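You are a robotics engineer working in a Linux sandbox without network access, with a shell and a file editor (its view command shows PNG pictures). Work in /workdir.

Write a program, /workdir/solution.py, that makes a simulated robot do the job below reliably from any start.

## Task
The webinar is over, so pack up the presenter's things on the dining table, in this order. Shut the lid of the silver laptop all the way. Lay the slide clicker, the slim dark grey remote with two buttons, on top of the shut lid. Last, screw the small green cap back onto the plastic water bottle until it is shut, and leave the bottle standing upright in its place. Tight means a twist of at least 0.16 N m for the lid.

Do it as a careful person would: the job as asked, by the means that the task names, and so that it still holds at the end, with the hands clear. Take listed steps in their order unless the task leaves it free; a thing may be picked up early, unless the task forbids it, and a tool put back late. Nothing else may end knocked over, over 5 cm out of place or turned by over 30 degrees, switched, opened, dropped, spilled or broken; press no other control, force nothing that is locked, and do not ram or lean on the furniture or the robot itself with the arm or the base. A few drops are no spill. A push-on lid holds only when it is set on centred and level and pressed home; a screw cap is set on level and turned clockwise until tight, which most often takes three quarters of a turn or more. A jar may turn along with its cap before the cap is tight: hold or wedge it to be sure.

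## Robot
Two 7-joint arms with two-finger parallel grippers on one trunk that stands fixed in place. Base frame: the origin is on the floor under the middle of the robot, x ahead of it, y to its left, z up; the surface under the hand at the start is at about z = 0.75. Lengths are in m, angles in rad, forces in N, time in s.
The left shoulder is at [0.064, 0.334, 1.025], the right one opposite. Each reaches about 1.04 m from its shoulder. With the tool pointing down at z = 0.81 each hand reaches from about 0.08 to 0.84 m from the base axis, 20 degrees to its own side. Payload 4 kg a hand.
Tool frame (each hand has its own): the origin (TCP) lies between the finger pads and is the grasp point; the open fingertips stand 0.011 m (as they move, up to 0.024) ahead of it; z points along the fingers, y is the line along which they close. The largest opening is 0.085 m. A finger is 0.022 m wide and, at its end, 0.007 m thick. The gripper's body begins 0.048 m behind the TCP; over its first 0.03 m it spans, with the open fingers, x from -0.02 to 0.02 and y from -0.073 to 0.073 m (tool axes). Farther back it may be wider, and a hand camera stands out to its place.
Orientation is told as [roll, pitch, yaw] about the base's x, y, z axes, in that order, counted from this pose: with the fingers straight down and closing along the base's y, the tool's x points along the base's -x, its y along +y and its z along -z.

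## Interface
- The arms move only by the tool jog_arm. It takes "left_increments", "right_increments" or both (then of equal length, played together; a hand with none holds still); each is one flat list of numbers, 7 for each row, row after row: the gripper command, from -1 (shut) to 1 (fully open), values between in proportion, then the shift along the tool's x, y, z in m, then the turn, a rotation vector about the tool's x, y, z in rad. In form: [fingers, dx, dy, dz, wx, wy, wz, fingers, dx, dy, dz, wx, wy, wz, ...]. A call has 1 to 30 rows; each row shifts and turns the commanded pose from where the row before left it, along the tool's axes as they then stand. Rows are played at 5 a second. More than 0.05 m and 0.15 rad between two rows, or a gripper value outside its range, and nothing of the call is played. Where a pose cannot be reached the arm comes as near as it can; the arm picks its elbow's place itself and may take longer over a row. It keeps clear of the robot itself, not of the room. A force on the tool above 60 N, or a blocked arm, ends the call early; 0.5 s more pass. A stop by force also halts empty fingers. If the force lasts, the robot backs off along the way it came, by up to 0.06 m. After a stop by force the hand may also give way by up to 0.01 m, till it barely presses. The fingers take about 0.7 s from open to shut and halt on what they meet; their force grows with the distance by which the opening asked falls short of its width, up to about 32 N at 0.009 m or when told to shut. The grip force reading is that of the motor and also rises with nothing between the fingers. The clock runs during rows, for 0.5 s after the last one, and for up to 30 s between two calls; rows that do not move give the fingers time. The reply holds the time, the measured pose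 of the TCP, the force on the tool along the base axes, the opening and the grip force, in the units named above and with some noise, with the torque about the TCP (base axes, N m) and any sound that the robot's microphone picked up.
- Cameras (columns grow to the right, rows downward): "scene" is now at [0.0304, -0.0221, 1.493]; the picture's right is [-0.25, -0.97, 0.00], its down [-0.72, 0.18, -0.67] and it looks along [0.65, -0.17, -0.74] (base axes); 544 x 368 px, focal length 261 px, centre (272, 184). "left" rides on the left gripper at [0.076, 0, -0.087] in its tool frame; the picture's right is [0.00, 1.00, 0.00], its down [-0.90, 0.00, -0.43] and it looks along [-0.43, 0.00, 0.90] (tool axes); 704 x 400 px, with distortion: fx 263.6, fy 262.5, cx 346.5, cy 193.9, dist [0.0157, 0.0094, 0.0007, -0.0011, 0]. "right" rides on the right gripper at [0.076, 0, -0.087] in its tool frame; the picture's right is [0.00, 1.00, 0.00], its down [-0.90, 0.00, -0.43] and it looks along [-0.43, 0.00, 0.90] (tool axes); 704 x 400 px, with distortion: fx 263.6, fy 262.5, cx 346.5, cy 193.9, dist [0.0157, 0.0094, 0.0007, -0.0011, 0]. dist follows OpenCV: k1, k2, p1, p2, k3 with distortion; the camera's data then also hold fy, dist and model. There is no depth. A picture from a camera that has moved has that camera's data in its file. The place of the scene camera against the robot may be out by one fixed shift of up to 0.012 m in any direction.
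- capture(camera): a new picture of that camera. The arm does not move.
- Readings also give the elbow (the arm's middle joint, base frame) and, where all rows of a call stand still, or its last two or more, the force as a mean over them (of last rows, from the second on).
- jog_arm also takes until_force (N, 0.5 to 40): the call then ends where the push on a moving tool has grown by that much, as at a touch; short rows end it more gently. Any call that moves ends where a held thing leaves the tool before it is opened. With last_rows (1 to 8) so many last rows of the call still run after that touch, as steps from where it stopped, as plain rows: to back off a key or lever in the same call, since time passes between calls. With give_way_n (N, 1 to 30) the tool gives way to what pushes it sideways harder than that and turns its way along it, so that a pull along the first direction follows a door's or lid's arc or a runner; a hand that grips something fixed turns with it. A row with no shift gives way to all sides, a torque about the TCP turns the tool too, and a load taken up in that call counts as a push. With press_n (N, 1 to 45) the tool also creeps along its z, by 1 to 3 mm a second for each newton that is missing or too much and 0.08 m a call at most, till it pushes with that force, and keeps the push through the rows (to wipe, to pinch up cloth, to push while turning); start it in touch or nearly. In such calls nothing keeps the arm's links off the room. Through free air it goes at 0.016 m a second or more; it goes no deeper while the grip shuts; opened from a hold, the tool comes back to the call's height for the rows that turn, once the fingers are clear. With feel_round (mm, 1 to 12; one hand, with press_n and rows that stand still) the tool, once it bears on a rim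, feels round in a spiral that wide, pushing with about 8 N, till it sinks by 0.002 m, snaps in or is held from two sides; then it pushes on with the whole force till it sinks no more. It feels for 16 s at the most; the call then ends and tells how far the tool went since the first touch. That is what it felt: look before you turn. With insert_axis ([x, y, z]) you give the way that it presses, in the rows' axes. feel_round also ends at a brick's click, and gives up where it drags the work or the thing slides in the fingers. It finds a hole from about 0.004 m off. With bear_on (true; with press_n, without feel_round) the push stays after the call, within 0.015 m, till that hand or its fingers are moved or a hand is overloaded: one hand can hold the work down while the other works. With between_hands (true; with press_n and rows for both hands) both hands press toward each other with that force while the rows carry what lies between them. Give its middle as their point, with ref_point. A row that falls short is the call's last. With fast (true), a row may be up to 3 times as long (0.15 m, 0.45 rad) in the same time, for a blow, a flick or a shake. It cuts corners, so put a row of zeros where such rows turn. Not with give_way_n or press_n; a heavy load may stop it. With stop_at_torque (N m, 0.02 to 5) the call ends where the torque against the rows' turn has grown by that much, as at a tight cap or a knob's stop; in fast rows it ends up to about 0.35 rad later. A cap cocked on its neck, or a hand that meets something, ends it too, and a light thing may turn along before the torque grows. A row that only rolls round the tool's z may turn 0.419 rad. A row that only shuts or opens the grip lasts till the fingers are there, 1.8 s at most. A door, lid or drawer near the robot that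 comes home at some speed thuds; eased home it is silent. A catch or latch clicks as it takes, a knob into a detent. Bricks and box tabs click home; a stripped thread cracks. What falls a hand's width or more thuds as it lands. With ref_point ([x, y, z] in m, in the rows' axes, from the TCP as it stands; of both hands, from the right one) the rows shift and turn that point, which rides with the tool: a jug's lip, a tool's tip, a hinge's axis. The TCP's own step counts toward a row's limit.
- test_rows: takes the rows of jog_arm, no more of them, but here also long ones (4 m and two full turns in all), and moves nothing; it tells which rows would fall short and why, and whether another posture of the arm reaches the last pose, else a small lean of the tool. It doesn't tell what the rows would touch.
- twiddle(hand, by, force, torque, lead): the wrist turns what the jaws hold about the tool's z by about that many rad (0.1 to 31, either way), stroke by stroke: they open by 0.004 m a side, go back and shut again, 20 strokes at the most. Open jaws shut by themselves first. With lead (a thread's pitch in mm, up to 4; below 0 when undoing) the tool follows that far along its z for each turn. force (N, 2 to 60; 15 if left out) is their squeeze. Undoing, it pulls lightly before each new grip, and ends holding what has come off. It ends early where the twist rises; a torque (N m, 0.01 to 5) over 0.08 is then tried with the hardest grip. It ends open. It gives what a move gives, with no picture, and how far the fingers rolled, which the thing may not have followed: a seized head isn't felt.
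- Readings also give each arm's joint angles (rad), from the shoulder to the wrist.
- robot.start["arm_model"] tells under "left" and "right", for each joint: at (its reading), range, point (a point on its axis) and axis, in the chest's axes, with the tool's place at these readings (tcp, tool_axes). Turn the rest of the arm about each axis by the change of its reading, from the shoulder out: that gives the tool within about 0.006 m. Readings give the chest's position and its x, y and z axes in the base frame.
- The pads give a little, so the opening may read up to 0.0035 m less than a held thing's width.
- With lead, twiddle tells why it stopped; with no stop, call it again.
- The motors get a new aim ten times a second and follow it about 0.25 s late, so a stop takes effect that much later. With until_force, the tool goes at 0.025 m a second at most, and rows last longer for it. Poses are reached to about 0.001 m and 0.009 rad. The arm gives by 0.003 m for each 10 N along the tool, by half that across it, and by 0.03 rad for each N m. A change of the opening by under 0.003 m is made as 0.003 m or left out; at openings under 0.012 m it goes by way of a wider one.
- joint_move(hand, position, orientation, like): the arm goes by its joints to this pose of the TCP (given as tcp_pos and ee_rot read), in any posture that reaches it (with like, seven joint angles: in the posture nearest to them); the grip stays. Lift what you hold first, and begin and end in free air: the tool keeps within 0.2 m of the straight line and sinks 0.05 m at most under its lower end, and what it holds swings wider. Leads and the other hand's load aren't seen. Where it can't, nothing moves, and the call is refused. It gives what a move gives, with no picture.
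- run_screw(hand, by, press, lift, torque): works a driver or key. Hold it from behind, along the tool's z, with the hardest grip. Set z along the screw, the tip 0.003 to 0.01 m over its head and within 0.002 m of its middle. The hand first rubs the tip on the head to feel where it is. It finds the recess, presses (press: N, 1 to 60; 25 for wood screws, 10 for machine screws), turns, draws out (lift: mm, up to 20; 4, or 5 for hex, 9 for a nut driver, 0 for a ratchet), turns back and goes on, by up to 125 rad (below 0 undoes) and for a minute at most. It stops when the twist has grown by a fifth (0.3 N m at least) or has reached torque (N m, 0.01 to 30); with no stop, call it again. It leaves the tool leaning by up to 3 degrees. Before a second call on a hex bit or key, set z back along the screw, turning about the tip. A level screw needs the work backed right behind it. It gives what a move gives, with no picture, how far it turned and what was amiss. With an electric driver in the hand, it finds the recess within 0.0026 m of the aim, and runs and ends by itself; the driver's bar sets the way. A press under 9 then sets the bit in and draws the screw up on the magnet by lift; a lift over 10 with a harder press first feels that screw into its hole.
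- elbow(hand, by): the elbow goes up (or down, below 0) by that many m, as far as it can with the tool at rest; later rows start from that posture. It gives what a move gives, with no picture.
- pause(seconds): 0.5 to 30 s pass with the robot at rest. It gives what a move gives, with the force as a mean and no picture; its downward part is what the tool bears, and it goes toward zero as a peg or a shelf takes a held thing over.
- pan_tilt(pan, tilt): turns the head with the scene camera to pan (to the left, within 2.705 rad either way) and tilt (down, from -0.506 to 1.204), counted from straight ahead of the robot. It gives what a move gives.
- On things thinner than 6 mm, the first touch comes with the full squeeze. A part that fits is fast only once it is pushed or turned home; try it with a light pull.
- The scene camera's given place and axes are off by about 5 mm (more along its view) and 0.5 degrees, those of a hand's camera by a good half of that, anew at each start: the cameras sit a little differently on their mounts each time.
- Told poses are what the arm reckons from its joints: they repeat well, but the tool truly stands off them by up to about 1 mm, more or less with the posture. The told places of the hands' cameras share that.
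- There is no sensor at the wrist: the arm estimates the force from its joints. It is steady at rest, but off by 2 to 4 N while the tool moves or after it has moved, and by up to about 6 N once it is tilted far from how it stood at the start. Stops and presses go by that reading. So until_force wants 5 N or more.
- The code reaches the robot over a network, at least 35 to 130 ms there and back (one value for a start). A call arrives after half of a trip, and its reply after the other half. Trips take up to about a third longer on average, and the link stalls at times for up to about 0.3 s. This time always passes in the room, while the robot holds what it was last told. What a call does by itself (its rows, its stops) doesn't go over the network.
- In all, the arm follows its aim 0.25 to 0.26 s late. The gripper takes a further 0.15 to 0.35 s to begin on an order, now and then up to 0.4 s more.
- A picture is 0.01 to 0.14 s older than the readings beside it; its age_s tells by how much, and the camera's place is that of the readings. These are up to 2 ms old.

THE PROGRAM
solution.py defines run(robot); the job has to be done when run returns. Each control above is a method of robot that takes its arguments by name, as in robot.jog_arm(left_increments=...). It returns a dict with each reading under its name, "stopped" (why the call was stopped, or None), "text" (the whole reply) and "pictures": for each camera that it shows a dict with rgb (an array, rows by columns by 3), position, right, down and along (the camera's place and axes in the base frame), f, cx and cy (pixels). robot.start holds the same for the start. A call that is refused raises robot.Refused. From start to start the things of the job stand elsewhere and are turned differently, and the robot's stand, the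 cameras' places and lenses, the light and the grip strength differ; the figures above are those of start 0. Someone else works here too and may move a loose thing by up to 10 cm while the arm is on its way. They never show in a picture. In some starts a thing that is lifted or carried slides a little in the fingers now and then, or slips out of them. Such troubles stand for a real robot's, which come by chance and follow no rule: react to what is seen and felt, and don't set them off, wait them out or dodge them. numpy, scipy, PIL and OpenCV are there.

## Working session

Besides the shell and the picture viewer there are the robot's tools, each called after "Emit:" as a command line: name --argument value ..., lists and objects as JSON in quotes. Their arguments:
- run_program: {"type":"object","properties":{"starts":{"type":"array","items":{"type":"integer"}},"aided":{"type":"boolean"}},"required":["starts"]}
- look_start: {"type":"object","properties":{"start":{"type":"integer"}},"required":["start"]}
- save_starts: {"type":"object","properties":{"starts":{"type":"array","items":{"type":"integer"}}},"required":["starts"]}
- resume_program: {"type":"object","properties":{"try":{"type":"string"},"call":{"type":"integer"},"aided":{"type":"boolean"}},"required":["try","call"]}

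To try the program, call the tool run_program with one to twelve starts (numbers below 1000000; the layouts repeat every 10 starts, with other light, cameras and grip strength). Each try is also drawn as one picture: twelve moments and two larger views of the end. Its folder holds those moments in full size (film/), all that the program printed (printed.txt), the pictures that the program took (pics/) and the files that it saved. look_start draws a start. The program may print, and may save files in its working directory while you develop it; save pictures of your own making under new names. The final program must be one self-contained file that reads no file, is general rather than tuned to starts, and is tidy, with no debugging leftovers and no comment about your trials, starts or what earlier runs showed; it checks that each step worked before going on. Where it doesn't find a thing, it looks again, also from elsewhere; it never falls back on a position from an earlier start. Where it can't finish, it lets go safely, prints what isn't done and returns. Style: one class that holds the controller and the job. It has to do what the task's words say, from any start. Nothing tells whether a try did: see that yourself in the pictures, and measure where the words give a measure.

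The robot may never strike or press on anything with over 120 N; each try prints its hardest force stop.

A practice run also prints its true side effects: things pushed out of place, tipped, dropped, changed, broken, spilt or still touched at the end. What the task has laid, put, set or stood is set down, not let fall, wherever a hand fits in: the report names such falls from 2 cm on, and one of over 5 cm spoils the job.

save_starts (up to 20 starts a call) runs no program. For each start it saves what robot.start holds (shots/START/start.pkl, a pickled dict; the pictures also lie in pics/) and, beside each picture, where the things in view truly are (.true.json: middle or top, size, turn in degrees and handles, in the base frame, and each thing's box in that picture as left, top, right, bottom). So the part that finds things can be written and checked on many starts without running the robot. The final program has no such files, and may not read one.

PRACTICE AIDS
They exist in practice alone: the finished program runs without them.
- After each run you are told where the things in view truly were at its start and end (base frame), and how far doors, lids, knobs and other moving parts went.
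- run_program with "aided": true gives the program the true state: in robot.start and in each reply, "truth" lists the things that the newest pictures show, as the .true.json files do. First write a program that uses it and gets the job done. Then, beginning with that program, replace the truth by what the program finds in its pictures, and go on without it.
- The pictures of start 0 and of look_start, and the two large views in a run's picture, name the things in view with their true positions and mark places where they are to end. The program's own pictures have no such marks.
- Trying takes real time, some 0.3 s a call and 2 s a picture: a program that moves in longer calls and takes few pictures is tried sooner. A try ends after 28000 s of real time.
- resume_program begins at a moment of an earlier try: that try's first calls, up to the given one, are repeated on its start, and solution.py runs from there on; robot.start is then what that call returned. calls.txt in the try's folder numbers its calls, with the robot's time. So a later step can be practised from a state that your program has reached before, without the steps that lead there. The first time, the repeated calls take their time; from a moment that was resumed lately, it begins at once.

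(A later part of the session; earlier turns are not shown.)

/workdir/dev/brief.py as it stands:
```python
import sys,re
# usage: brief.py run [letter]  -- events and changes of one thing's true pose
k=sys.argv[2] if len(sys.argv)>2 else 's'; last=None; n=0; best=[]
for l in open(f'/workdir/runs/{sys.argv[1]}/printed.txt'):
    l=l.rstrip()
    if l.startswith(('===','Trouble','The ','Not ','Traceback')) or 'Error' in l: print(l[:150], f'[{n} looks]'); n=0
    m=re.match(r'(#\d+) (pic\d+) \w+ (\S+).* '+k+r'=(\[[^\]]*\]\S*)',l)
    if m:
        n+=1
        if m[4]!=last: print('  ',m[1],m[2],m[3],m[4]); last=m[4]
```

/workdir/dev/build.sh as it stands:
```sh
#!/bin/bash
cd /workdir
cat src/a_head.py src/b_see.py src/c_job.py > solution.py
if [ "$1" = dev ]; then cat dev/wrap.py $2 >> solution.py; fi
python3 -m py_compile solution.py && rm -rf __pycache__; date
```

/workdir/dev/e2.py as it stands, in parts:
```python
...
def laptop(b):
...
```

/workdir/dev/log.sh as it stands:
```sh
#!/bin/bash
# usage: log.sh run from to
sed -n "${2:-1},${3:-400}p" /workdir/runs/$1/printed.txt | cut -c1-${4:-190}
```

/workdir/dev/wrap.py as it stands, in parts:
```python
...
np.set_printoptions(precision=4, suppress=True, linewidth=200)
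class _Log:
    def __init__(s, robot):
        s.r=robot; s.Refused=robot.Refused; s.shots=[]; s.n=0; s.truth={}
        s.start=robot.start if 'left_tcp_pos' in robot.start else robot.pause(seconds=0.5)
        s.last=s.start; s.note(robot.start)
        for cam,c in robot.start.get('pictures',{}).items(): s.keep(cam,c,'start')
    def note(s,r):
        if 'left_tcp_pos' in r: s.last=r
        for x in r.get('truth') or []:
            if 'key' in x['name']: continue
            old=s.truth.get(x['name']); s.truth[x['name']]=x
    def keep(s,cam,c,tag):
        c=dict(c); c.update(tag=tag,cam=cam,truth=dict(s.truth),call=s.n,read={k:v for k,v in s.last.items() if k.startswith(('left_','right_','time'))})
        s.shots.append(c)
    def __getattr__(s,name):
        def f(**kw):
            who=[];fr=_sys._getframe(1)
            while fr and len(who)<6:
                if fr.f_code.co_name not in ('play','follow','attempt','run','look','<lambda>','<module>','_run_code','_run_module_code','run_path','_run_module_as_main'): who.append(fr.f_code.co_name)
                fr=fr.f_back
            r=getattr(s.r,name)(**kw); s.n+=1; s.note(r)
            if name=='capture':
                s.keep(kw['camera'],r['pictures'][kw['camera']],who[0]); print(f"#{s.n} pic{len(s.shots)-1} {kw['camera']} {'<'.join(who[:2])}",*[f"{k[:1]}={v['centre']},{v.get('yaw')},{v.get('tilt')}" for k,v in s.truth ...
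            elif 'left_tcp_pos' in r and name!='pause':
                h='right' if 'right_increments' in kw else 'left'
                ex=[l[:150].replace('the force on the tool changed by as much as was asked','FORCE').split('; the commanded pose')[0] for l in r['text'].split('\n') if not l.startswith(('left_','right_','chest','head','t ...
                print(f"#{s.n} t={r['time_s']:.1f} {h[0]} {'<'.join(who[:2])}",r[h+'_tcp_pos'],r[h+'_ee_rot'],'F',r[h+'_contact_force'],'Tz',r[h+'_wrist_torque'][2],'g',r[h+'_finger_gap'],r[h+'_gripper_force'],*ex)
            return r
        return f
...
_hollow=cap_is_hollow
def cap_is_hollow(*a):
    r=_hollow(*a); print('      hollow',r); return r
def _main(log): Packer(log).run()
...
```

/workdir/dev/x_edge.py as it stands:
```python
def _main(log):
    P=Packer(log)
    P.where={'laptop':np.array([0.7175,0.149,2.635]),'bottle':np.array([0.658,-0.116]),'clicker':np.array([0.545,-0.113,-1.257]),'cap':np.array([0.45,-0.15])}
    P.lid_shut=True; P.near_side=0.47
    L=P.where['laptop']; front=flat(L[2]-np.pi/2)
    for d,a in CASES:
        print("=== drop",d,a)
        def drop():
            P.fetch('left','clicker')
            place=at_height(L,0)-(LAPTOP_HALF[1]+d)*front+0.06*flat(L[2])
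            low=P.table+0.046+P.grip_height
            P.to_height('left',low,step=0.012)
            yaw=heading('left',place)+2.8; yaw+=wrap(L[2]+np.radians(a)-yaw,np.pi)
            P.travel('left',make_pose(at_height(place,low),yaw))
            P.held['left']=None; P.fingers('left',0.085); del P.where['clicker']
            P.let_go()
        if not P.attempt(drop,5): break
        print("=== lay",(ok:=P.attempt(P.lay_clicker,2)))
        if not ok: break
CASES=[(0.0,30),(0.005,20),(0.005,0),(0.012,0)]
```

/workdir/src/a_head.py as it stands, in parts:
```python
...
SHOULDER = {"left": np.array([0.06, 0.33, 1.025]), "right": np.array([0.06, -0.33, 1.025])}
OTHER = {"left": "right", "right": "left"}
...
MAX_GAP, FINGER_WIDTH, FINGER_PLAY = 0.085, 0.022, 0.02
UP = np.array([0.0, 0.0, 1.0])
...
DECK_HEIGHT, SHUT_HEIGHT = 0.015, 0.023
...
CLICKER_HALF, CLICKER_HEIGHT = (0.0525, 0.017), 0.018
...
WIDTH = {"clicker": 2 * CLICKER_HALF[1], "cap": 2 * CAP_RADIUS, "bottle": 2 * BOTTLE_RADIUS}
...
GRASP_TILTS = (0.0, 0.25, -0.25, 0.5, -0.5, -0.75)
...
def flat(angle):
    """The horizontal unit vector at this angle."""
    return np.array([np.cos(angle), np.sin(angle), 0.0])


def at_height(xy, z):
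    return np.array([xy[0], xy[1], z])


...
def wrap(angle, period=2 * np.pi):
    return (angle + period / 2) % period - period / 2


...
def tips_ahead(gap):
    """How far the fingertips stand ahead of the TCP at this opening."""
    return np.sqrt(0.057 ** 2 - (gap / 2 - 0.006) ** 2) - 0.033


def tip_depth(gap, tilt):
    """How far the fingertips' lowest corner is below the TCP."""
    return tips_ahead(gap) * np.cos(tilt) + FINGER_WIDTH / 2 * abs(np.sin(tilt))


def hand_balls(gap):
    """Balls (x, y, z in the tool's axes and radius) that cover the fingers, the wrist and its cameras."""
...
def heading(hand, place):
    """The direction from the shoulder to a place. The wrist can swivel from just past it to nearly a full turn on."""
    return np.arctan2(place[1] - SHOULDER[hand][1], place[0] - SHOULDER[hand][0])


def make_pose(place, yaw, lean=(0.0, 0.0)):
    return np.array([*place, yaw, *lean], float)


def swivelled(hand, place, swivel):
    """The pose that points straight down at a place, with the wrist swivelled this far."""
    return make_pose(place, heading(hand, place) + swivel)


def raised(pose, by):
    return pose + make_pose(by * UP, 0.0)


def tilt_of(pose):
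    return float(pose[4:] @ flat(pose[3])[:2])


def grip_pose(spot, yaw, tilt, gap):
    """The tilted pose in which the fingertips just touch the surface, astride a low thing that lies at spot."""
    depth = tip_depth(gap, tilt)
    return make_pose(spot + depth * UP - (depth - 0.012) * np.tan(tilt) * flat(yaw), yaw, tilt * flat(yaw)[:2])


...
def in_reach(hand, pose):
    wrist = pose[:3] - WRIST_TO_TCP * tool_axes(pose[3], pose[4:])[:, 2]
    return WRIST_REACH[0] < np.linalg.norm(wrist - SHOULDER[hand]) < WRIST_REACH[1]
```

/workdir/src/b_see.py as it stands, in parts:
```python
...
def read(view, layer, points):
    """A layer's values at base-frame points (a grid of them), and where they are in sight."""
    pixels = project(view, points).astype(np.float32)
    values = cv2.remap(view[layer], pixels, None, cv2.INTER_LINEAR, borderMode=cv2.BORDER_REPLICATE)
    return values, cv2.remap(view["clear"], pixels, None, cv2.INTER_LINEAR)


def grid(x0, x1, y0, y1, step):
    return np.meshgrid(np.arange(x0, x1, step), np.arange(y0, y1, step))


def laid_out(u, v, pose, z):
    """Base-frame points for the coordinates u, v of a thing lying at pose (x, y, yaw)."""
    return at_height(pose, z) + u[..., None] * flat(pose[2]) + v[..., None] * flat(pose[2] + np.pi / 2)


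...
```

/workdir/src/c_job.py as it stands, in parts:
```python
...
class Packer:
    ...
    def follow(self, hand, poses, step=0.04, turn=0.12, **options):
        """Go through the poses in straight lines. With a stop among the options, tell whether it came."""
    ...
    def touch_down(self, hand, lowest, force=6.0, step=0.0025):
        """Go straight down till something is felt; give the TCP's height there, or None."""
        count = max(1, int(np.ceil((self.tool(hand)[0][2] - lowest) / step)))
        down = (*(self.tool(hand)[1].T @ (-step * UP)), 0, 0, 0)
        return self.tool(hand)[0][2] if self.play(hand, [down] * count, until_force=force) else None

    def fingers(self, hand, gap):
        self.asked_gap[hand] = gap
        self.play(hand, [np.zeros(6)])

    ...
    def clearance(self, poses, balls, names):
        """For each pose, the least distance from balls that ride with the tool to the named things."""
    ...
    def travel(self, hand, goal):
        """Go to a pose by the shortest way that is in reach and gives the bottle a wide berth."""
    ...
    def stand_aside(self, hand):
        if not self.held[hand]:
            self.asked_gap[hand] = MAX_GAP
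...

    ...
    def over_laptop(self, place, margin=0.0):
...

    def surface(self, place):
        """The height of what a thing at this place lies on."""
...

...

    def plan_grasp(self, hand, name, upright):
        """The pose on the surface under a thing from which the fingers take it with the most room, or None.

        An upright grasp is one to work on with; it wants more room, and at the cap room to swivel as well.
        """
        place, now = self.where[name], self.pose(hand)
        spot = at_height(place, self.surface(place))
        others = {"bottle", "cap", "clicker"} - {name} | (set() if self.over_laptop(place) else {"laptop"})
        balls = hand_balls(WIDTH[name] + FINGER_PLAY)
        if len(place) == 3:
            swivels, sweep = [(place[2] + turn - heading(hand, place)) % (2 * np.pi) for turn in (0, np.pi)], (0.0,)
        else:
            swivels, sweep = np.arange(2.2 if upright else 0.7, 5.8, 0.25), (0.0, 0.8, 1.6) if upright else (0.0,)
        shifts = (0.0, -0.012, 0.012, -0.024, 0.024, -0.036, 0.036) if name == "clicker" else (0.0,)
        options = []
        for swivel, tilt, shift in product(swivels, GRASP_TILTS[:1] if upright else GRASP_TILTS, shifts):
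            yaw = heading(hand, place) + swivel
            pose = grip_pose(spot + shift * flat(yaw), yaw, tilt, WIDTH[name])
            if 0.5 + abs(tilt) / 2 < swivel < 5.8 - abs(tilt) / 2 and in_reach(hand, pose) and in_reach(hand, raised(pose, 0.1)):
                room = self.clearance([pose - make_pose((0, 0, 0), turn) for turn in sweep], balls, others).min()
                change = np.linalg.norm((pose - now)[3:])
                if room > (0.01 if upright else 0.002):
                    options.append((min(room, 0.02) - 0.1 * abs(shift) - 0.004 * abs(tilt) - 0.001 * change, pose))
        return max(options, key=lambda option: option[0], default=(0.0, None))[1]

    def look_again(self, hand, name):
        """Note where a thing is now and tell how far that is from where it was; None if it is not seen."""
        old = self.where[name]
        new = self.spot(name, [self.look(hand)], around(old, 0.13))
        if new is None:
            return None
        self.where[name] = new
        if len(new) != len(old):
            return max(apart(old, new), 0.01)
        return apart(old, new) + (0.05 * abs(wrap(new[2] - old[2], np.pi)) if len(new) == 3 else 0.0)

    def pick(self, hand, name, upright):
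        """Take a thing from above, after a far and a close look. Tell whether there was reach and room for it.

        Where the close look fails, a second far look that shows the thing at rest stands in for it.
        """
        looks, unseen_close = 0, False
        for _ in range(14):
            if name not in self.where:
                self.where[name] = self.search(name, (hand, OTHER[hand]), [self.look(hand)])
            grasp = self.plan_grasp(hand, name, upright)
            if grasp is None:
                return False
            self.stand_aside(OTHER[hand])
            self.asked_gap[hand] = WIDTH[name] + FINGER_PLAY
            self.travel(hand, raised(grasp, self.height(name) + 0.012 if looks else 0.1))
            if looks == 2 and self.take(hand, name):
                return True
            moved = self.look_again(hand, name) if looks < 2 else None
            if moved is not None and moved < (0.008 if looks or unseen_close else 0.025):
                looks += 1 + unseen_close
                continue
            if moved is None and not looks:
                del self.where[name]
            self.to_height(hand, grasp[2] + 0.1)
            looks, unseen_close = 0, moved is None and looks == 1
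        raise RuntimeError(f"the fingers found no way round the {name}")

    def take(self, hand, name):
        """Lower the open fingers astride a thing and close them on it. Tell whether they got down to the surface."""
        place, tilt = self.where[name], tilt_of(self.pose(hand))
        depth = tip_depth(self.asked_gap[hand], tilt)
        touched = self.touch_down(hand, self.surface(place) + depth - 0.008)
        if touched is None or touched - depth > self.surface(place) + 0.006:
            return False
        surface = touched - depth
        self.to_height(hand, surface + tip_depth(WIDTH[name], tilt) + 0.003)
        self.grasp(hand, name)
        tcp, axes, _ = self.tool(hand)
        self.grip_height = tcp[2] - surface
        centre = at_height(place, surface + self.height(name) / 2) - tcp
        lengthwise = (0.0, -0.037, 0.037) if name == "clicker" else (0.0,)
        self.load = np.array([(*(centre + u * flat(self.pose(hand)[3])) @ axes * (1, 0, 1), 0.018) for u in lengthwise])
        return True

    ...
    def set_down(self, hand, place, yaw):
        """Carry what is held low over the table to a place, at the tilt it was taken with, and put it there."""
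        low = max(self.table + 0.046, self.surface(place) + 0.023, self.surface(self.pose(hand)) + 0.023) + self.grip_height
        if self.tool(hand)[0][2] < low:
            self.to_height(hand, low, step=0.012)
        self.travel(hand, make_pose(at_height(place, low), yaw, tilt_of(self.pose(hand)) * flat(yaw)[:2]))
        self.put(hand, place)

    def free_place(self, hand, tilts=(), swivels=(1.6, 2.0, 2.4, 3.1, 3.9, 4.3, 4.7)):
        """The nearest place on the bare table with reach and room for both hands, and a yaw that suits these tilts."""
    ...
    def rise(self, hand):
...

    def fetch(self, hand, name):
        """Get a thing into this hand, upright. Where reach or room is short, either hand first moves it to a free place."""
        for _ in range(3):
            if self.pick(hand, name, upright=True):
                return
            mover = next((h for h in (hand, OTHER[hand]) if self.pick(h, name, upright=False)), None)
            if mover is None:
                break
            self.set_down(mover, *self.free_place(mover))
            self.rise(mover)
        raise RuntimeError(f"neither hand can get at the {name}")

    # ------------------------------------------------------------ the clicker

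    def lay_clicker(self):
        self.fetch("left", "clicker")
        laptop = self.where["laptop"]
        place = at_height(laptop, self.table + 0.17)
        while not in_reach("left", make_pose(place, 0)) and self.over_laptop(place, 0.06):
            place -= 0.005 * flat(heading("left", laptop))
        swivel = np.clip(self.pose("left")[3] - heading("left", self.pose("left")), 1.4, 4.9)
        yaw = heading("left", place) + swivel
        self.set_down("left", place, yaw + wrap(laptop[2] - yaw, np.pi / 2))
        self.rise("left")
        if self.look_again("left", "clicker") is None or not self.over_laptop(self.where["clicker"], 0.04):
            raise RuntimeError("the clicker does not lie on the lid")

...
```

```bash
cd /workdir && python3 - <<'E'
p='src/c_job.py'; s=open(p).read()
old=s[s.index('        place, now = self.where[name], self.pose(hand)\n        spot = at_height(place, self.surface(place))'):s.index('    def look_again(')]
new='''        place, now = self.where[name], self.pose(hand)
        balls = hand_balls(WIDTH[name] + FINGER_PLAY)
        if len(place) == 3:
            swivels, sweep = [(place[2] + turn - heading(hand, place)) % (2 * np.pi) for turn in (0, np.pi)], (0.0,)
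        else:
            swivels, sweep = np.arange(2.2 if upright else 0.7, 5.8, 0.25), (0.0, 0.8, 1.6) if upright else (0.0,)
        shifts = (0.0, -0.012, 0.012, -0.024, 0.024, -0.036, 0.036) if name == "clicker" else (0.0,)
        options = []
        for swivel, tilt, shift in product(swivels, GRASP_TILTS[:1] if upright else GRASP_TILTS, shifts):
            yaw = heading(hand, place) + swivel
            spot = at_height(place, self.table) + shift * flat(yaw)
            on_lid = self.over_laptop(spot, 0.005)
            pose = grip_pose(spot + on_lid * SHUT_HEIGHT * UP, yaw, tilt, WIDTH[name])
            if 0.5 + abs(tilt) / 2 < swivel < 5.8 - abs(tilt) / 2 and in_reach(hand, pose) and in_reach(hand, raised(pose, 0.1)):
                others = {"bottle", "cap", "clicker", "laptop"} - {name, "laptop" if on_lid else name}
                room = self.clearance([pose - make_pose((0, 0, 0), turn) for turn in sweep], balls, others).min()
                effort = 0.1 * abs(shift) + 0.004 * abs(tilt) + 0.001 * np.linalg.norm((pose - now)[3:])
                if room > (0.01 if upright else 0.002):
                    options.append((min(room, 0.02) + 0.01 * on_lid - effort, pose))
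        return max(options, key=lambda option: option[0], default=(0.0, None))[1]

'''
s=s.replace(old,new)
old=s[s.index('        place, tilt = self.where[name], tilt_of(self.pose(hand))'):s.index('        surface = touched - depth')]
new='''        place, tilt, expected = self.where[name], tilt_of(self.pose(hand)), self.surface(self.pose(hand))
        depth = tip_depth(self.asked_gap[hand], tilt)
        touched = self.touch_down(hand, expected + depth - 0.008)
        if touched is None or touched - depth > expected + 0.006:
            return False
'''
s=s.replace(old,new)
s=s.replace("self.surface(self.pose(hand)) + 0.023) + self.grip_height","self.surface(self.pose(hand)) + 0.033) + self.grip_height")
open(p,'w').write(s)
E
dev/build.sh dev dev/x_edge.py
```

```text
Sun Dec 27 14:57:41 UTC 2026
```

Emit:
resume_program --try "017_start3" --call 16 --aided true

```text
start 3: the program ran to its end; ended at 262 s after 140 calls; force stops 0; side effects: slide clicker was let fall 4 cm into its place; picture: runs/022_start3/film.png
truly, at the start (base frame, m): laptop lid middle [0.645, 0.021, 0.872], turned to 101.5 degrees (shut 0.0, open 105.0); slide clicker middle [0.545, -0.113, 0.759], turned -72.0 degrees; laptop middle [0.717, 0.149, 0.759], turned 151.0 degrees; water bottle middle [0.658, -0.116, 0.856], turned 135.0 degrees; lid middle [0.45, -0.15, 0.756], turned 0.0 degrees; clicker next button middle [0.554, -0.141, 0.768], slid to -0.0 (shut 0.0, open 0.002); clicker back button middle [0.547, -0.119, 0.768], slid to -0.0 (shut 0.0, open 0.002); mouse wheel middle [0.382, 0.168, 0.772], turned to 0.0 degrees (shut 0.0, open 360.0); right mouse button middle [0.369, 0.176, 0.771], slid to -0.0 (shut 0.0, open 0.001); left mouse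 button middle [0.395, 0.159, 0.771], slid to -0.0 (shut 0.0, open 0.001); computer mouse middle [0.396, 0.189, 0.768], turned 146.0 degrees; mouse pad middle [0.424, 0.202, 0.762], turned 0.0 degrees
truly, at the end (base frame, m): laptop lid middle [0.715, 0.143, 0.77], turned to -0.0 degrees (shut 0.0, open 105.0); slide clicker middle [0.593, 0.034, 0.759], turned -23.0 degrees; laptop middle [0.718, 0.149, 0.758], turned 151.0 degrees; water bottle middle [0.658, -0.116, 0.856], turned 135.0 degrees; clicker back button middle [0.598, 0.032, 0.768], slid to -0.0 (shut 0.0, open 0.002); clicker next button middle [0.62, 0.023, 0.768], slid to -0.0 (shut 0.0, open 0.002); left mouse button middle [0.395, 0.159, 0.771], slid to -0.0 (shut 0.0, open 0.001); lid middle [0.45, -0.15, 0.756], turned 0.0 degrees; mouse pad middle [0.424, 0.202, 0.762], turned 0.0 degrees; computer mouse middle [0.396, 0.189, 0.768], turned 146.0 degrees; right mouse button middle [0.369, 0.176, 0.771], slid to -0.0 (shut 0.0, open 0.001); round placemat middle [0.916, -0.184, 0.751], turned 0.0 degrees; glass vase middle [0.947, -0.16, 0.806], turned 0.0 degrees; calla lily bunch middle [0.935, -0.161, 0.911], turned 0.0 degrees
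truly, parts that move: laptop lid turns from 0 (shut) to 105 (open) degrees: 101.5 at the start, -0 to 101.5 on the way, -0 at the end; clicker next button slides from 0 (shut) to 2 (open) mm: -0 at the start, -0 to -0 on the way, -0 at the end; clicker back button slides from 0 (shut) to 2 (open) mm: -0 at the start, -0 to -0 on the way, -0 at the end; mouse wheel turns from 0 (shut) to 360 (open) degrees: 0 at the start, 0 to 0 on the way, 0 at the end; right mouse button slides from 0 (shut) to 1 (open) mm: -0 at the start, -0 to -0 on the way, -0 at the end; left mouse button slides from 0 (shut) to 1 (open) mm: -0 at the start, -0 to -0 on the way, -0 at the end
h_clicker [0.5832 0.0023 5.9233] 0.481 1.1s
#122 t=233.8 l travel<pick [0.5788, 0.0367, 0.8028] [0.0, 0.007, 2.742] F [-0.7, -1.3, 1.2] Tz -0.11 g 0.0543 0.1
#123 t=236.2 l touch_down<take [0.5787, 0.0359, 0.7864] [-0.004, 0.005, 2.742] F [-2.4, -0.8, 1.6] Tz -0.06 g 0.0543 0.0 stopped in row 10 (left hand): FORCE
#124 t=237.8 l to_height<pick [0.5792, 0.0367, 0.8732] [0.0, 0.005, 2.742] F [0.9, -0.6, 0.6] Tz -0.04 g 0.0543 0.0
#125 t=238.6 l travel<pick [0.5788, 0.0362, 0.8727] [-0.002, -0.007, 2.741] F [1.2, -0.2, 0.7] Tz -0.08 g 0.0543 0.0
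#127 pic27 left look_again<pick s=[0.593, 0.034, 0.759],-23.0,0 w=[0.658, -0.116, 0.856],135.0,0 l=[0.45, -0.15, 0.756],0.0,0 [0.5792, 0.036, 0.8725]
      match_clicker [0.5898 0.0322 5.8984] 0.993 1.0s
      match_clicker [0.473  0.1092 3.1728] 0.419 0.9s
#128 t=243.0 l travel<pick [0.5789, 0.0366, 0.8023] [-0.002, 0.002, 2.756] F [-0.5, -0.9, 1.6] Tz -0.21 g 0.0543 0.1
#130 pic28 left look_again<pick s=[0.593, 0.034, 0.759],-23.0,0 w=[0.658, -0.116, 0.856],135.0,0 l=[0.45, -0.15, 0.756],0.0,0 [0.579, 0.0367, 0.8028]
      match_clicker [0.591  0.0313 5.8714] 0.989 1.1s
      match_clicker [0.5819 0.0047 5.8638] 0.508 0.9s
#131 t=247.2 l travel<pick [0.5901, 0.0314, 0.8027] [-0.002, 0.0, 2.73] F [-0.9, -2.9, 0.4] Tz 0.04 g 0.0543 0.0
#132 t=249.6 l touch_down<take [0.5906, 0.0306, 0.7866] [-0.003, 0.002, 2.73] F [-0.2, -0.7, 2.2] Tz 0.0 g 0.0543 0.1 stopped in row 9 (left hand): FORCE
#133 t=251.2 l to_height<pick [0.5905, 0.032, 0.8731] [-0.002, 0.004, 2.73] F [0.1, -1.8, 2.4] Tz 0.03 g 0.0543 0.1
#134 t=252.0 l travel<pick [0.5914, 0.031, 0.8725] [0.004, -0.005, 2.73] F [0.1, -1.2, 3.3] Tz -0.12 g 0.0543 0.1
#136 pic29 left look_again<pick s=[0.593, 0.034, 0.759],-23.0,0 w=[0.658, -0.116, 0.856],135.0,0 l=[0.45, -0.15, 0.756],0.0,0 [0.5913, 0.0311, 0.8728]
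      match_clicker [0.5897 0.032  5.8934] 0.99 0.9s
      match_clicker [ 0.6063 -0.069   3.6981] 0.406 0.9s
#137 t=256.1 l travel<pick [0.5785, 0.0363, 0.8028] [-0.001, 0.004, 2.747] F [0.6, -0.1, 3.0] Tz -0.02 g 0.0543 0.1
#139 pic30 left look_again<pick s=[0.593, 0.034, 0.759],-23.0,0 w=[0.658, -0.116, 0.856],135.0,0 l=[0.45, -0.15, 0.756],0.0,0 [0.5784, 0.0365, 0.8029]
      match_clicker [0.59   0.0316 5.8851] 0.99 1.6s
      match_clicker [0.581  0.0038 5.9177] 0.535 1.1s
Trouble: the fingers found no way round the clicker.
#140 t=261.9 l to_height<rise [0.5794, 0.0365, 0.9032] [-0.001, 0.004, 2.749] F [1.0, -0.9, 1.7] Tz -0.12 g 0.0543 0.1
=== lay False
```

```bash
cd /workdir && python3 dev/brief.py $(ls runs | tail -1) | head -60
```

```text
=== drop 0.0 30 [0 looks]
   #4 pic1 look_again<pick [0.545, -0.113, 0.759],-72.0,0
   #17 pic3 pick<fetch [0.618, 0.067, 0.782],4.0,0
   #38 pic7 look_again<lay_clicker [0.711, 0.136, 0.782],61.0,0
=== lay True [7 looks]
=== drop 0.005 20 [0 looks]
   #54 pic10 pick<fetch [0.593, 0.034, 0.759],-23.0,0
Trouble: the fingers found no way round the clicker. [13 looks]
Trouble: the fingers found no way round the clicker. [10 looks]
=== lay False [0 looks]
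```

```bash
cd /workdir && python3 - <<'E'
p='src/c_job.py'; s=open(p).read()
def rep(a,b):
    global s
    assert s.count(a)==1,a
    s=s.replace(a,b)
rep('''    def plan_grasp(self, hand, name, upright):
        """The pose on the surface under a thing from which the fingers take it with the most room, or None.

        An upright grasp is one to work on with; it wants more room, and at the cap room to swivel as well.
        """''','''    def plan_grasp(self, hand, name, upright, least_room):
        """The pose on the surface under a thing from which the fingers take it with the most room, or None.

        An upright grasp is one to work on with; at the cap it needs room to swivel as well.
        """''')
rep("if room > (0.01 if upright else 0.002):","if room > least_room:")
rep('''        looks, unseen_close = 0, False
''','''        looks, unseen_close, least_room = 0, False, 0.01 if upright else 0.002
''')
rep("self.plan_grasp(hand, name, upright)\n","self.plan_grasp(hand, name, upright, least_room)\n")
rep('''            if looks == 2 and self.take(hand, name):
                return True
''','''            if looks == 2:
                if self.take(hand, name):
                    return True
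                least_room += 0.005
''')
rep('''            if mover is None:
                break
            self.set_down(mover, *self.free_place(mover))
            self.rise(mover)
        raise RuntimeError(f"neither hand can get at the {name}")

    # ------------------------------------------------------------ the clicker
''','''            if mover is not None:
                self.set_down(mover, *self.free_place(mover))
                self.rise(mover)
                continue
            if name == "clicker":
                self.drag_clicker()
            del self.where[name]
        raise RuntimeError(f"neither hand can get at the {name}")

    # ------------------------------------------------------------ the clicker

    def drag_clicker(self):
        """Draw the clicker away from the laptop's edge, with the shut fingertips on the end that has no buttons."""
        place = self.where["clicker"]
        tail = at_height(place, self.table + CLICKER_HEIGHT + tips_ahead(0.0)) - 0.035 * flat(place[2])
        across = flat(place[2] + np.pi / 2)
        away = make_pose(0.04 * across * np.sign(across[:2] @ (place - self.where["laptop"])[:2]), 0.0)
        for hand in SHOULDER:
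            start = swivelled(hand, tail, 1.5 + (place[2] - heading(hand, tail) - 1.5) % np.pi)
            room = self.clearance([start, start + away], hand_balls(MAX_GAP), ["bottle"]).min()
            if room < 0.005 or not in_reach(hand, raised(start, 0.08)):
                continue
            self.stand_aside(OTHER[hand])
            self.asked_gap[hand] = MAX_GAP
            self.travel(hand, raised(start, 0.08))
            moved = self.look_again(hand, "clicker")
            if moved is not None and moved < 0.008:
                self.fingers(hand, 0.0)
                self.follow(hand, [raised(start, 0.02)], step=0.02)
                if self.touch_down(hand, start[2] - 0.008) is not None:
                    self.follow(hand, [self.pose(hand) + away], step=0.004, press_n=6.0)
                self.rise(hand)
                self.fingers(hand, MAX_GAP)
            return
''')
open(p,'w').write(s)
p='dev/x_edge.py'; s=open(p).read()
s=s.replace("[0.7175,0.149,2.635]","[0.7145,0.143,2.635]")
s=s[:s.index('CASES=[(0.0')]+"CASES=[(0.012,0),(0.02,0),(0.003,0),(0.005,20)]\n"
open(p,'w').write(s)
E
dev/build.sh dev dev/x_edge.py
```

```text
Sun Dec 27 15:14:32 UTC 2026
```

Emit:
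resume_program --try "017_start3" --call 16 --aided true

```text
start 3: the program ran to its end; ended at 112 s after 33 calls; force stops 0; side effects: slide clicker was let fall 4 cm into its place; picture: runs/023_start3/film.png
truly, at the start (base frame, m): laptop lid middle [0.645, 0.021, 0.872], turned to 101.5 degrees (shut 0.0, open 105.0); slide clicker middle [0.545, -0.113, 0.759], turned -72.0 degrees; laptop middle [0.717, 0.149, 0.759], turned 151.0 degrees; water bottle middle [0.658, -0.116, 0.856], turned 135.0 degrees; lid middle [0.45, -0.15, 0.756], turned 0.0 degrees; clicker next button middle [0.554, -0.141, 0.768], slid to -0.0 (shut 0.0, open 0.002); clicker back button middle [0.547, -0.119, 0.768], slid to -0.0 (shut 0.0, open 0.002); mouse wheel middle [0.382, 0.168, 0.772], turned to 0.0 degrees (shut 0.0, open 360.0); right mouse button middle [0.369, 0.176, 0.771], slid to -0.0 (shut 0.0, open 0.001); left mouse button middle [0.395, 0.159, 0.771], slid to -0.0 (shut 0.0, open 0.001); computer mouse middle [0.396, 0.189, 0.768], turned 146.0 degrees; mouse pad middle [0.424, 0.202, 0.762], turned 0.0 degrees
truly, at the end (base frame, m): laptop lid middle [0.715, 0.143, 0.77], turned to -0.0 degrees (shut 0.0, open 105.0); slide clicker middle [0.596, 0.03, 0.767], turned -32.0 degrees; laptop middle [0.718, 0.149, 0.758], turned 151.0 degrees; water bottle middle [0.658, -0.116, 0.856], turned 135.0 degrees; left mouse button middle [0.395, 0.159, 0.771], slid to -0.0 (shut 0.0, open 0.001); mouse wheel middle [0.382, 0.168, 0.772], turned to 0.0 degrees (shut 0.0, open 360.0); right mouse button middle [0.369, 0.176, 0.771], slid to -0.0 (shut 0.0, open 0.001); computer mouse middle [0.396, 0.189, 0.768], turned 146.0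 degrees; mouse pad middle [0.424, 0.202, 0.762], turned 0.0 degrees; lid middle [0.45, -0.15, 0.756], turned 0.0 degrees
truly, parts that move: laptop lid turns from 0 (shut) to 105 (open) degrees: 101.5 at the start, -0 to 101.5 on the way, -0 at the end; clicker next button slides from 0 (shut) to 2 (open) mm: -0 at the start, -0 to -0 on the way, -0 at the end; clicker back button slides from 0 (shut) to 2 (open) mm: -0 at the start, -0 to -0 on the way, -0 at the end; mouse wheel turns from 0 (shut) to 360 (open) degrees: 0 at the start, 0 to 0 on the way, 0 at the end; right mouse button slides from 0 (shut) to 1 (open) mm: -0 at the start, -0 to -0 on the way, -0 at the end; left mouse button slides from 0 (shut) to 1 (open) mm: -0 at the start, -0 to -0 on the way, -0 at the end
1.4, 0.8] Tz -0.11 g 0.0851 0.1
#15 t=65.0 l to_height<rise [0.5973, 0.0546, 0.922] [0.002, 0.0, 2.637] F [-2.5, -0.3, -0.3] Tz -0.04 g 0.0851 0.1
#17 pic3 left pick<fetch s=[0.596, 0.03, 0.767],-32.0,90 w=[0.658, -0.116, 0.856],135.0,0 l=[0.45, -0.15, 0.756],0.0,0 [0.5974, 0.0544, 0.9215]
      match_clicker [0.4681 0.2463 6.1472] 0.488 2.3s
      match_clicker [0.4118 0.2466 0.8302] 0.445 2.2s
#18 t=75.1 l travel<go_to [0.4686, 0.2506, 1.2001] [-0.007, -0.003, 0.354] F [0.7, -0.6, 1.0] Tz -0.11 g 0.0851 0.0
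#20 pic4 left search<pick s=[0.596, 0.03, 0.767],-32.0,90 w=[0.658, -0.116, 0.856],135.0,0 l=[0.45, -0.15, 0.756],0.0,0 [0.4687, 0.2504, 1.1996]
      match_clicker [0.6017 0.0212 5.7965] 0.547 2.5s
      match_clicker [ 0.7161 -0.0531  0.9938] 0.487 2.4s
#21 t=83.9 l travel<go_to [0.4504, 0.0516, 1.1504] [0.003, 0.0, 0.176] F [-1.1, -0.1, 1.3] Tz 0.01 g 0.0851 0.0
#23 pic5 left search<pick s=[0.596, 0.03, 0.767],-32.0,90 w=[0.658, -0.116, 0.856],135.0,0 l=[0.45, -0.15, 0.756],0.0,0 [0.4504, 0.0516, 1.1503]
      match_clicker [0.6065 0.0297 2.5878] 0.836 2.2s
      match_clicker [0.3488 0.1101 1.6828] 0.471 2.2s
#25 pic6 left pick<fetch s=[0.596, 0.03, 0.767],-32.0,90 w=[0.658, -0.116, 0.856],135.0,0 l=[0.45, -0.15, 0.756],0.0,0 [0.4504, 0.0516, 1.1503]
      match_clicker [0.6043 0.031  2.584 ] 0.84 2.3s
      match_clicker [0.3529 0.1095 4.9178] 0.452 2.3s
#27 pic7 left pick<fetch s=[0.596, 0.03, 0.767],-32.0,90 w=[0.658, -0.116, 0.856],135.0,0 l=[0.45, -0.15, 0.756],0.0,0 [0.4504, 0.0516, 1.1503]
      match_clicker [0.602  0.0297 2.5498] 0.835 2.2s
      match_clicker [0.3483 0.1103 1.6909] 0.473 2.0s
Trouble: neither hand can get at the clicker.
#29 pic8 left pick<fetch s=[0.596, 0.03, 0.767],-32.0,90 w=[0.658, -0.116, 0.856],135.0,0 l=[0.45, -0.15, 0.756],0.0,0 [0.4504, 0.0516, 1.1503]
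      match_clicker [0.6066 0.0293 2.5804] 0.845 2.4s
      match_clicker [0.3491 0.1105 1.8121] 0.485 2.3s
#31 pic9 left pick<fetch s=[0.596, 0.03, 0.767],-32.0,90 w=[0.658, -0.116, 0.856],135.0,0 l=[0.45, -0.15, 0.756],0.0,0 [0.4504, 0.0516, 1.1503]
      match_clicker [0.6067 0.0297 2.5913] 0.84 2.1s
      match_clicker [0.345  0.1736 4.5177] 0.451 2.3s
#33 pic10 left pick<fetch s=[0.596, 0.03, 0.767],-32.0,90 w=[0.658, -0.116, 0.856],135.0,0 l=[0.45, -0.15, 0.756],0.0,0 [0.4504, 0.0516, 1.1503]
      match_clicker [0.6048 0.0308 2.586 ] 0.834 2.3s
      match_clicker [0.3451 0.1765 4.5877] 0.45 2.2s
Trouble: neither hand can get at the clicker.
=== lay False
```

```bash
cd /workdir && R=$(ls runs | tail -1); python3 dev/brief.py $R | head -60; grep drag_ runs/$R/printed.txt | cut -c1-170 | head -12
```

```text
=== drop 0.012 0 [0 looks]
   #4 pic1 look_again<pick [0.545, -0.113, 0.759],-72.0,0
   #17 pic3 pick<fetch [0.596, 0.03, 0.767],-32.0,90
Trouble: neither hand can get at the clicker. [7 looks]
Trouble: neither hand can get at the clicker. [3 looks]
=== lay False [0 looks]
```

```bash
cd /workdir && python3 - <<'E'
p='src/c_job.py'; s=open(p).read()
def rep(a,b):
    global s
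    assert s.count(a)==1,a
    s=s.replace(a,b)
rep('''        for hand in SHOULDER:
            start = swivelled(hand, tail, 1.5 + (place[2] - heading(hand, tail) - 1.5) % np.pi)
            room = self.clearance([start, start + away], hand_balls(MAX_GAP), ["bottle"]).min()
            if room < 0.005 or not in_reach(hand, raised(start, 0.08)):
                continue
            self.stand_aside(OTHER[hand])
            self.asked_gap[hand] = MAX_GAP
''','''        gap = WIDTH["clicker"] + FINGER_PLAY
        for hand, turn in product(SHOULDER, (0, np.pi)):
            swivel = (place[2] + turn - heading(hand, tail)) % (2 * np.pi)
            start = swivelled(hand, tail, swivel)
            room = self.clearance([start, start + away], hand_balls(gap), ["bottle"]).min()
            if room < 0.005 or not 0.6 < swivel < 5.7 or not in_reach(hand, raised(start, 0.08)):
                continue
            self.stand_aside(OTHER[hand])
            self.asked_gap[hand] = gap
''')
rep('''                self.rise(hand)
                self.fingers(hand, MAX_GAP)
''','''                self.rise(hand)
                self.fingers(hand, gap)
''')
rep('''    def lay_clicker(self):
''','''    def lay_clicker(self):
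        """Carry the clicker low and end first over the hinge, and lay it as near the lid's middle as the arm reaches."""
''')
rep('''self.pose("left")), 1.4, 4.9)''','''self.pose("left")), 2.15, 4.15)''')
rep('''yaw + wrap(laptop[2] - yaw, np.pi / 2))''','''yaw + wrap(laptop[2] + np.pi / 2 - yaw, np.pi))''')
open(p,'w').write(s)
p='dev/x_edge.py'; s=open(p).read()
s=s.replace("0.06*flat(L[2])","0.09*flat(L[2])")
s=s[:s.index('CASES=[(0.0')]+"CASES=[(0.023,0),(0.026,180),(0.005,45)]\n"
s=s.replace("yaw+=wrap(L[2]+np.radians(a)-yaw,np.pi)","yaw+=wrap(L[2]+np.radians(a)-yaw,np.pi)")
open(p,'w').write(s)
E
dev/build.sh dev dev/x_edge.py
```

```text
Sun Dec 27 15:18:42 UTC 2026
```

Emit:
resume_program --try "017_start3" --call 16 --aided true

```text
start 3: the program ran to its end; ended at 262 s after 126 calls; force stops 0; side effects: none; picture: runs/024_start3/film.png
truly, at the start (base frame, m): laptop lid middle [0.645, 0.021, 0.872], turned to 101.5 degrees (shut 0.0, open 105.0); slide clicker middle [0.545, -0.113, 0.759], turned -72.0 degrees; laptop middle [0.717, 0.149, 0.759], turned 151.0 degrees; water bottle middle [0.658, -0.116, 0.856], turned 135.0 degrees; lid middle [0.45, -0.15, 0.756], turned 0.0 degrees; clicker next button middle [0.554, -0.141, 0.768], slid to -0.0 (shut 0.0, open 0.002); clicker back button middle [0.547, -0.119, 0.768], slid to -0.0 (shut 0.0, open 0.002); mouse wheel middle [0.382, 0.168, 0.772], turned to 0.0 degrees (shut 0.0, open 360.0); right mouse button middle [0.369, 0.176, 0.771], slid to -0.0 (shut 0.0, open 0.001); left mouse button middle [0.395, 0.159, 0.771], slid to -0.0 (shut 0.0, open 0.001); computer mouse middle [0.396, 0.189, 0.768], turned 146.0 degrees; mouse pad middle [0.424, 0.202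, 0.762], turned 0.0 degrees
truly, at the end (base frame, m): laptop lid middle [0.715, 0.143, 0.77], turned to -0.0 degrees (shut 0.0, open 105.0); slide clicker middle [0.733, 0.173, 0.782], turned 60.0 degrees; laptop middle [0.718, 0.149, 0.758], turned 151.0 degrees; water bottle middle [0.658, -0.116, 0.856], turned 135.0 degrees; clicker back button middle [0.736, 0.178, 0.791], slid to -0.0 (shut 0.0, open 0.002); clicker next button middle [0.748, 0.199, 0.791], slid to -0.0 (shut 0.0, open 0.002); mouse pad middle [0.424, 0.202, 0.762], turned 0.0 degrees; left mouse button middle [0.395, 0.159, 0.771], slid to -0.0 (shut 0.0, open 0.001); computer mouse middle [0.396, 0.189, 0.768], turned 146.0 degrees; mouse wheel middle [0.382, 0.168, 0.772], turned to 0.0 degrees (shut 0.0, open 360.0); right mouse button middle [0.369, 0.176, 0.771], slid to -0.0 (shut 0.0, open 0.001); glass vase middle [0.947, -0.16, 0.806], turned 0.0 degrees; calla lily bunch middle [0.935, -0.161, 0.911], turned 0.0 degrees; round placemat middle [0.916, -0.184, 0.751], turned 0.0 degrees; lid middle [0.45, -0.15, 0.756], turned 0.0 degrees
truly, parts that move: laptop lid turns from 0 (shut) to 105 (open) degrees: 101.5 at the start, -0 to 101.5 on the way, -0 at the end; clicker next button slides from 0 (shut) to 2 (open) mm: -0 at the start, -0 to -0 on the way, -0 at the end; clicker back button slides from 0 (shut) to 2 (open) mm: -0 at the start, -0 to -0 on the way, -0 at the end; mouse wheel turns from 0 (shut) to 360 (open) degrees: 0 at the start, 0 to 0 on the way, 0 at the end; right mouse button slides from 0 (shut) to 1 (open) mm: -0 at the start, -0 to -0 on the way, -0 at the end; left mouse button slides from 0 (shut) to 1 (open) mm: -0 at the start, -0 to -0 on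 the way, -0 at the end
<rise [0.5739, 0.0763, 0.9226] [0.0, -0.004, -2.864] F [-0.1, -0.2, 0.7] Tz -0.12 g 0.0851 0.1
#109 pic19 left pick<fetch s=[0.569, 0.04, 0.759],-4.0,0 w=[0.658, -0.116, 0.856],135.0,0 l=[0.45, -0.15, 0.756],0.0,0 [0.574, 0.0762, 0.9222]
      match_clicker [0.5682 0.0367 6.1949] 0.994 2.2s
      match_clicker [0.5555 0.073  2.6813] 0.597 2.2s
#110 t=235.8 l travel<pick [0.5328, 0.0392, 0.8724] [0.0, 0.002, 3.051] F [-0.4, -0.2, 1.5] Tz -0.05 g 0.0543 0.1
#112 pic20 left look_again<pick s=[0.569, 0.04, 0.759],-4.0,0 w=[0.658, -0.116, 0.856],135.0,0 l=[0.45, -0.15, 0.756],0.0,0 [0.5329, 0.0394, 0.8725]
      match_clicker [0.5684 0.0368 6.2366] 0.995 1.0s
      match_clicker [0.5149 0.0501 1.055 ] 0.491 0.9s
#113 t=240.1 l travel<pick [0.5324, 0.0399, 0.8029] [-0.005, 0.0, 3.096] F [0.5, 1.3, -0.2] Tz -0.06 g 0.0543 0.0
#115 pic21 left look_again<pick s=[0.569, 0.04, 0.759],-4.0,0 w=[0.658, -0.116, 0.856],135.0,0 l=[0.45, -0.15, 0.756],0.0,0 [0.5326, 0.0394, 0.8034]
      match_clicker [0.5691 0.0376 6.2038] 0.996 1.0s
      match_clicker [0.5549 0.0679 5.7542] 0.435 0.9s
#116 t=244.1 l travel<pick [0.5332, 0.0406, 0.803] [-0.004, 0.002, 3.065] F [0.3, 0.6, 0.8] Tz 0.01 g 0.0543 0.1
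#117 t=247.8 l touch_down<take [0.5329, 0.0399, 0.7702] [-0.004, 0.0, 3.065] F [0.6, -0.7, 2.2] Tz 0.1 g 0.0543 0.0 stopped in row 16 (left hand): FORCE
#118 t=248.6 l to_height<take [0.5326, 0.0398, 0.7757] [-0.004, 0.002, 3.065] F [0.3, -0.4, 0.3] Tz -0.18 g 0.0543 0.1
#119 t=249.9 l fingers<grasp [0.5326, 0.0398, 0.776] [-0.004, 0.0, 3.065] F [0.4, -0.3, 0.4] Tz -0.14 g 0.0339 41.3
#120 t=251.3 l to_height<set_down [0.5329, 0.0396, 0.8218] [-0.005, 0.0, 3.065] F [-0.3, -1.0, 1.8] Tz -0.02 g 0.0339 41.8
#121 t=254.3 l travel<set_down [0.7145, 0.1432, 0.8215] [0.002, -0.002, -2.082] F [0.0, -0.1, 1.1] Tz -0.03 g 0.0339 41.8
#122 t=257.3 l touch_down<put [0.7151, 0.1425, 0.7988] [0.001, 0.0, -2.084] F [0.7, -0.1, 3.1] Tz 0.01 g 0.0339 42.3 stopped in row 12 (left hand): FORCE
#123 t=258.9 l fingers<release [0.7151, 0.1425, 0.7988] [0.001, 0.0, -2.084] F [0.8, -0.1, 2.6] Tz 0.01 g 0.054 0.0
#124 t=260.5 l to_height<rise [0.7143, 0.1434, 0.8982] [-0.002, -0.003, -2.082] F [0.0, 0.1, 2.6] Tz -0.08 g 0.054 0.1
#126 pic22 left look_again<lay_clicker s=[0.733, 0.173, 0.782],60.0,0 w=[0.658, -0.116, 0.856],135.0,0 l=[0.45, -0.15, 0.756],0.0,0 [0.7145, 0.1431, 0.8987]
      match_clicker [0.7317 0.1693 1.0501] 0.85 0.9s
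      match_clicker [0.7335 0.1727 1.0722] 0.986 1.0s
=== lay True
```

```bash
cd /workdir && R=$(ls runs | tail -1); python3 dev/brief.py $R | head -60; grep drag_ runs/$R/printed.txt | cut -c1-170 | head -12
```

```text
=== drop 0.023 0 [0 looks]
   #4 pic1 look_again<pick [0.545, -0.113, 0.759],-72.0,0
   #17 pic3 pick<fetch [0.567, 0.041, 0.759],-31.0,0
   #35 pic6 look_again<pick [0.501, -0.042, 0.759],-42.0,0
   #49 pic8 look_again<lay_clicker [0.715, 0.143, 0.782],61.0,0
=== lay True [8 looks]
=== drop 0.026 180 [0 looks]
   #65 pic11 pick<fetch [0.563, 0.057, 0.759],-29.0,0
   #76 pic13 pick<fetch [0.544, 0.023, 0.759],-29.0,0
   #93 pic16 look_again<lay_clicker [0.716, 0.143, 0.782],61.0,0
=== lay True [8 looks]
=== drop 0.005 45 [0 looks]
   #109 pic19 pick<fetch [0.569, 0.04, 0.759],-4.0,0
   #126 pic22 look_again<lay_clicker [0.733, 0.173, 0.782],60.0,0
=== lay True [6 looks]
#66 t=158.0 l travel<drag_clicker [0.5311, 0.0711, 0.8721] [-0.003, 0.003, 2.634] F [1.1, -1.8, 0.6] Tz -0.12 g 0.0543 0.0
#68 pic12 left look_again<drag_clicker s=[0.563, 0.057, 0.759],-29.0,0 w=[0.658, -0.116, 0.856],135.0,0 l=[0.45, -0.15, 0.756],0.0,0 [0.5312, 0.0711, 0.872]
#69 t=163.0 l fingers<drag_clicker [0.5312, 0.0711, 0.8721] [-0.003, 0.003, 2.634] F [1.2, -1.9, 0.5] Tz -0.12 g 0.0 30.9
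#70 t=164.3 l drag_clicker<fetch [0.5312, 0.0719, 0.8106] [-0.002, 0.0, 2.636] F [-0.6, 0.0, 0.7] Tz -0.06 g 0.0 31.2
#71 t=167.0 l touch_down<drag_clicker [0.5318, 0.0716, 0.7917] [-0.004, 0.0, 2.634] F [0.0, -0.6, 1.5] Tz -0.02 g 0.0 30.6 stopped in row 10 (left hand): FORCE
#72 t=169.6 l drag_clicker<fetch [0.5133, 0.0374, 0.7916] [-0.003, 0.003, 2.636] F [1.9, 1.2, 6.6] Tz -0.05 g 0.0 31.9
#74 t=172.5 l fingers<drag_clicker [0.5125, 0.0364, 0.8886] [-0.002, 0.002, 2.634] F [0.9, -2.1, 1.4] Tz -0.1 g 0.0543 0.0
```

```bash
cd /workdir && python3 - <<'E'
p='dev/wrap.py'; s=open(p).read()
s=s.replace("class _Log:","""import builtins as _bi
def print(*a):
    with open('log.txt','a') as f: _bi.print(*a,file=f)
    if str(a[0]).startswith(('Trouble','The ','Not ','===')): _bi.print(*a)
class _Log:""",1)
s=s.replace("    r=_hollow(*a); print('      hollow',r); return r","""    view,top=a
    u, v = grid(-0.011, 0.0111, -0.011, 0.0111, 0.0005)
    light, _ = read(view, "light", laid_out(u, v, (*top[:2], 0.0), top[2]))
    detail = cv2.GaussianBlur(light, (0, 0), 1.2) - cv2.GaussianBlur(light, (0, 0), 3.5)
    r=_hollow(*a); print('      hollow',r,round(float(detail[np.hypot(u, v) < 0.01].std()),4)); return r""")
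open(p,'w').write(s)
E
sed -i 's/printed.txt/log.txt/' dev/brief.py dev/log.sh
dev/build.sh dev
```

```text
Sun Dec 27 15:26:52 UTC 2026
```

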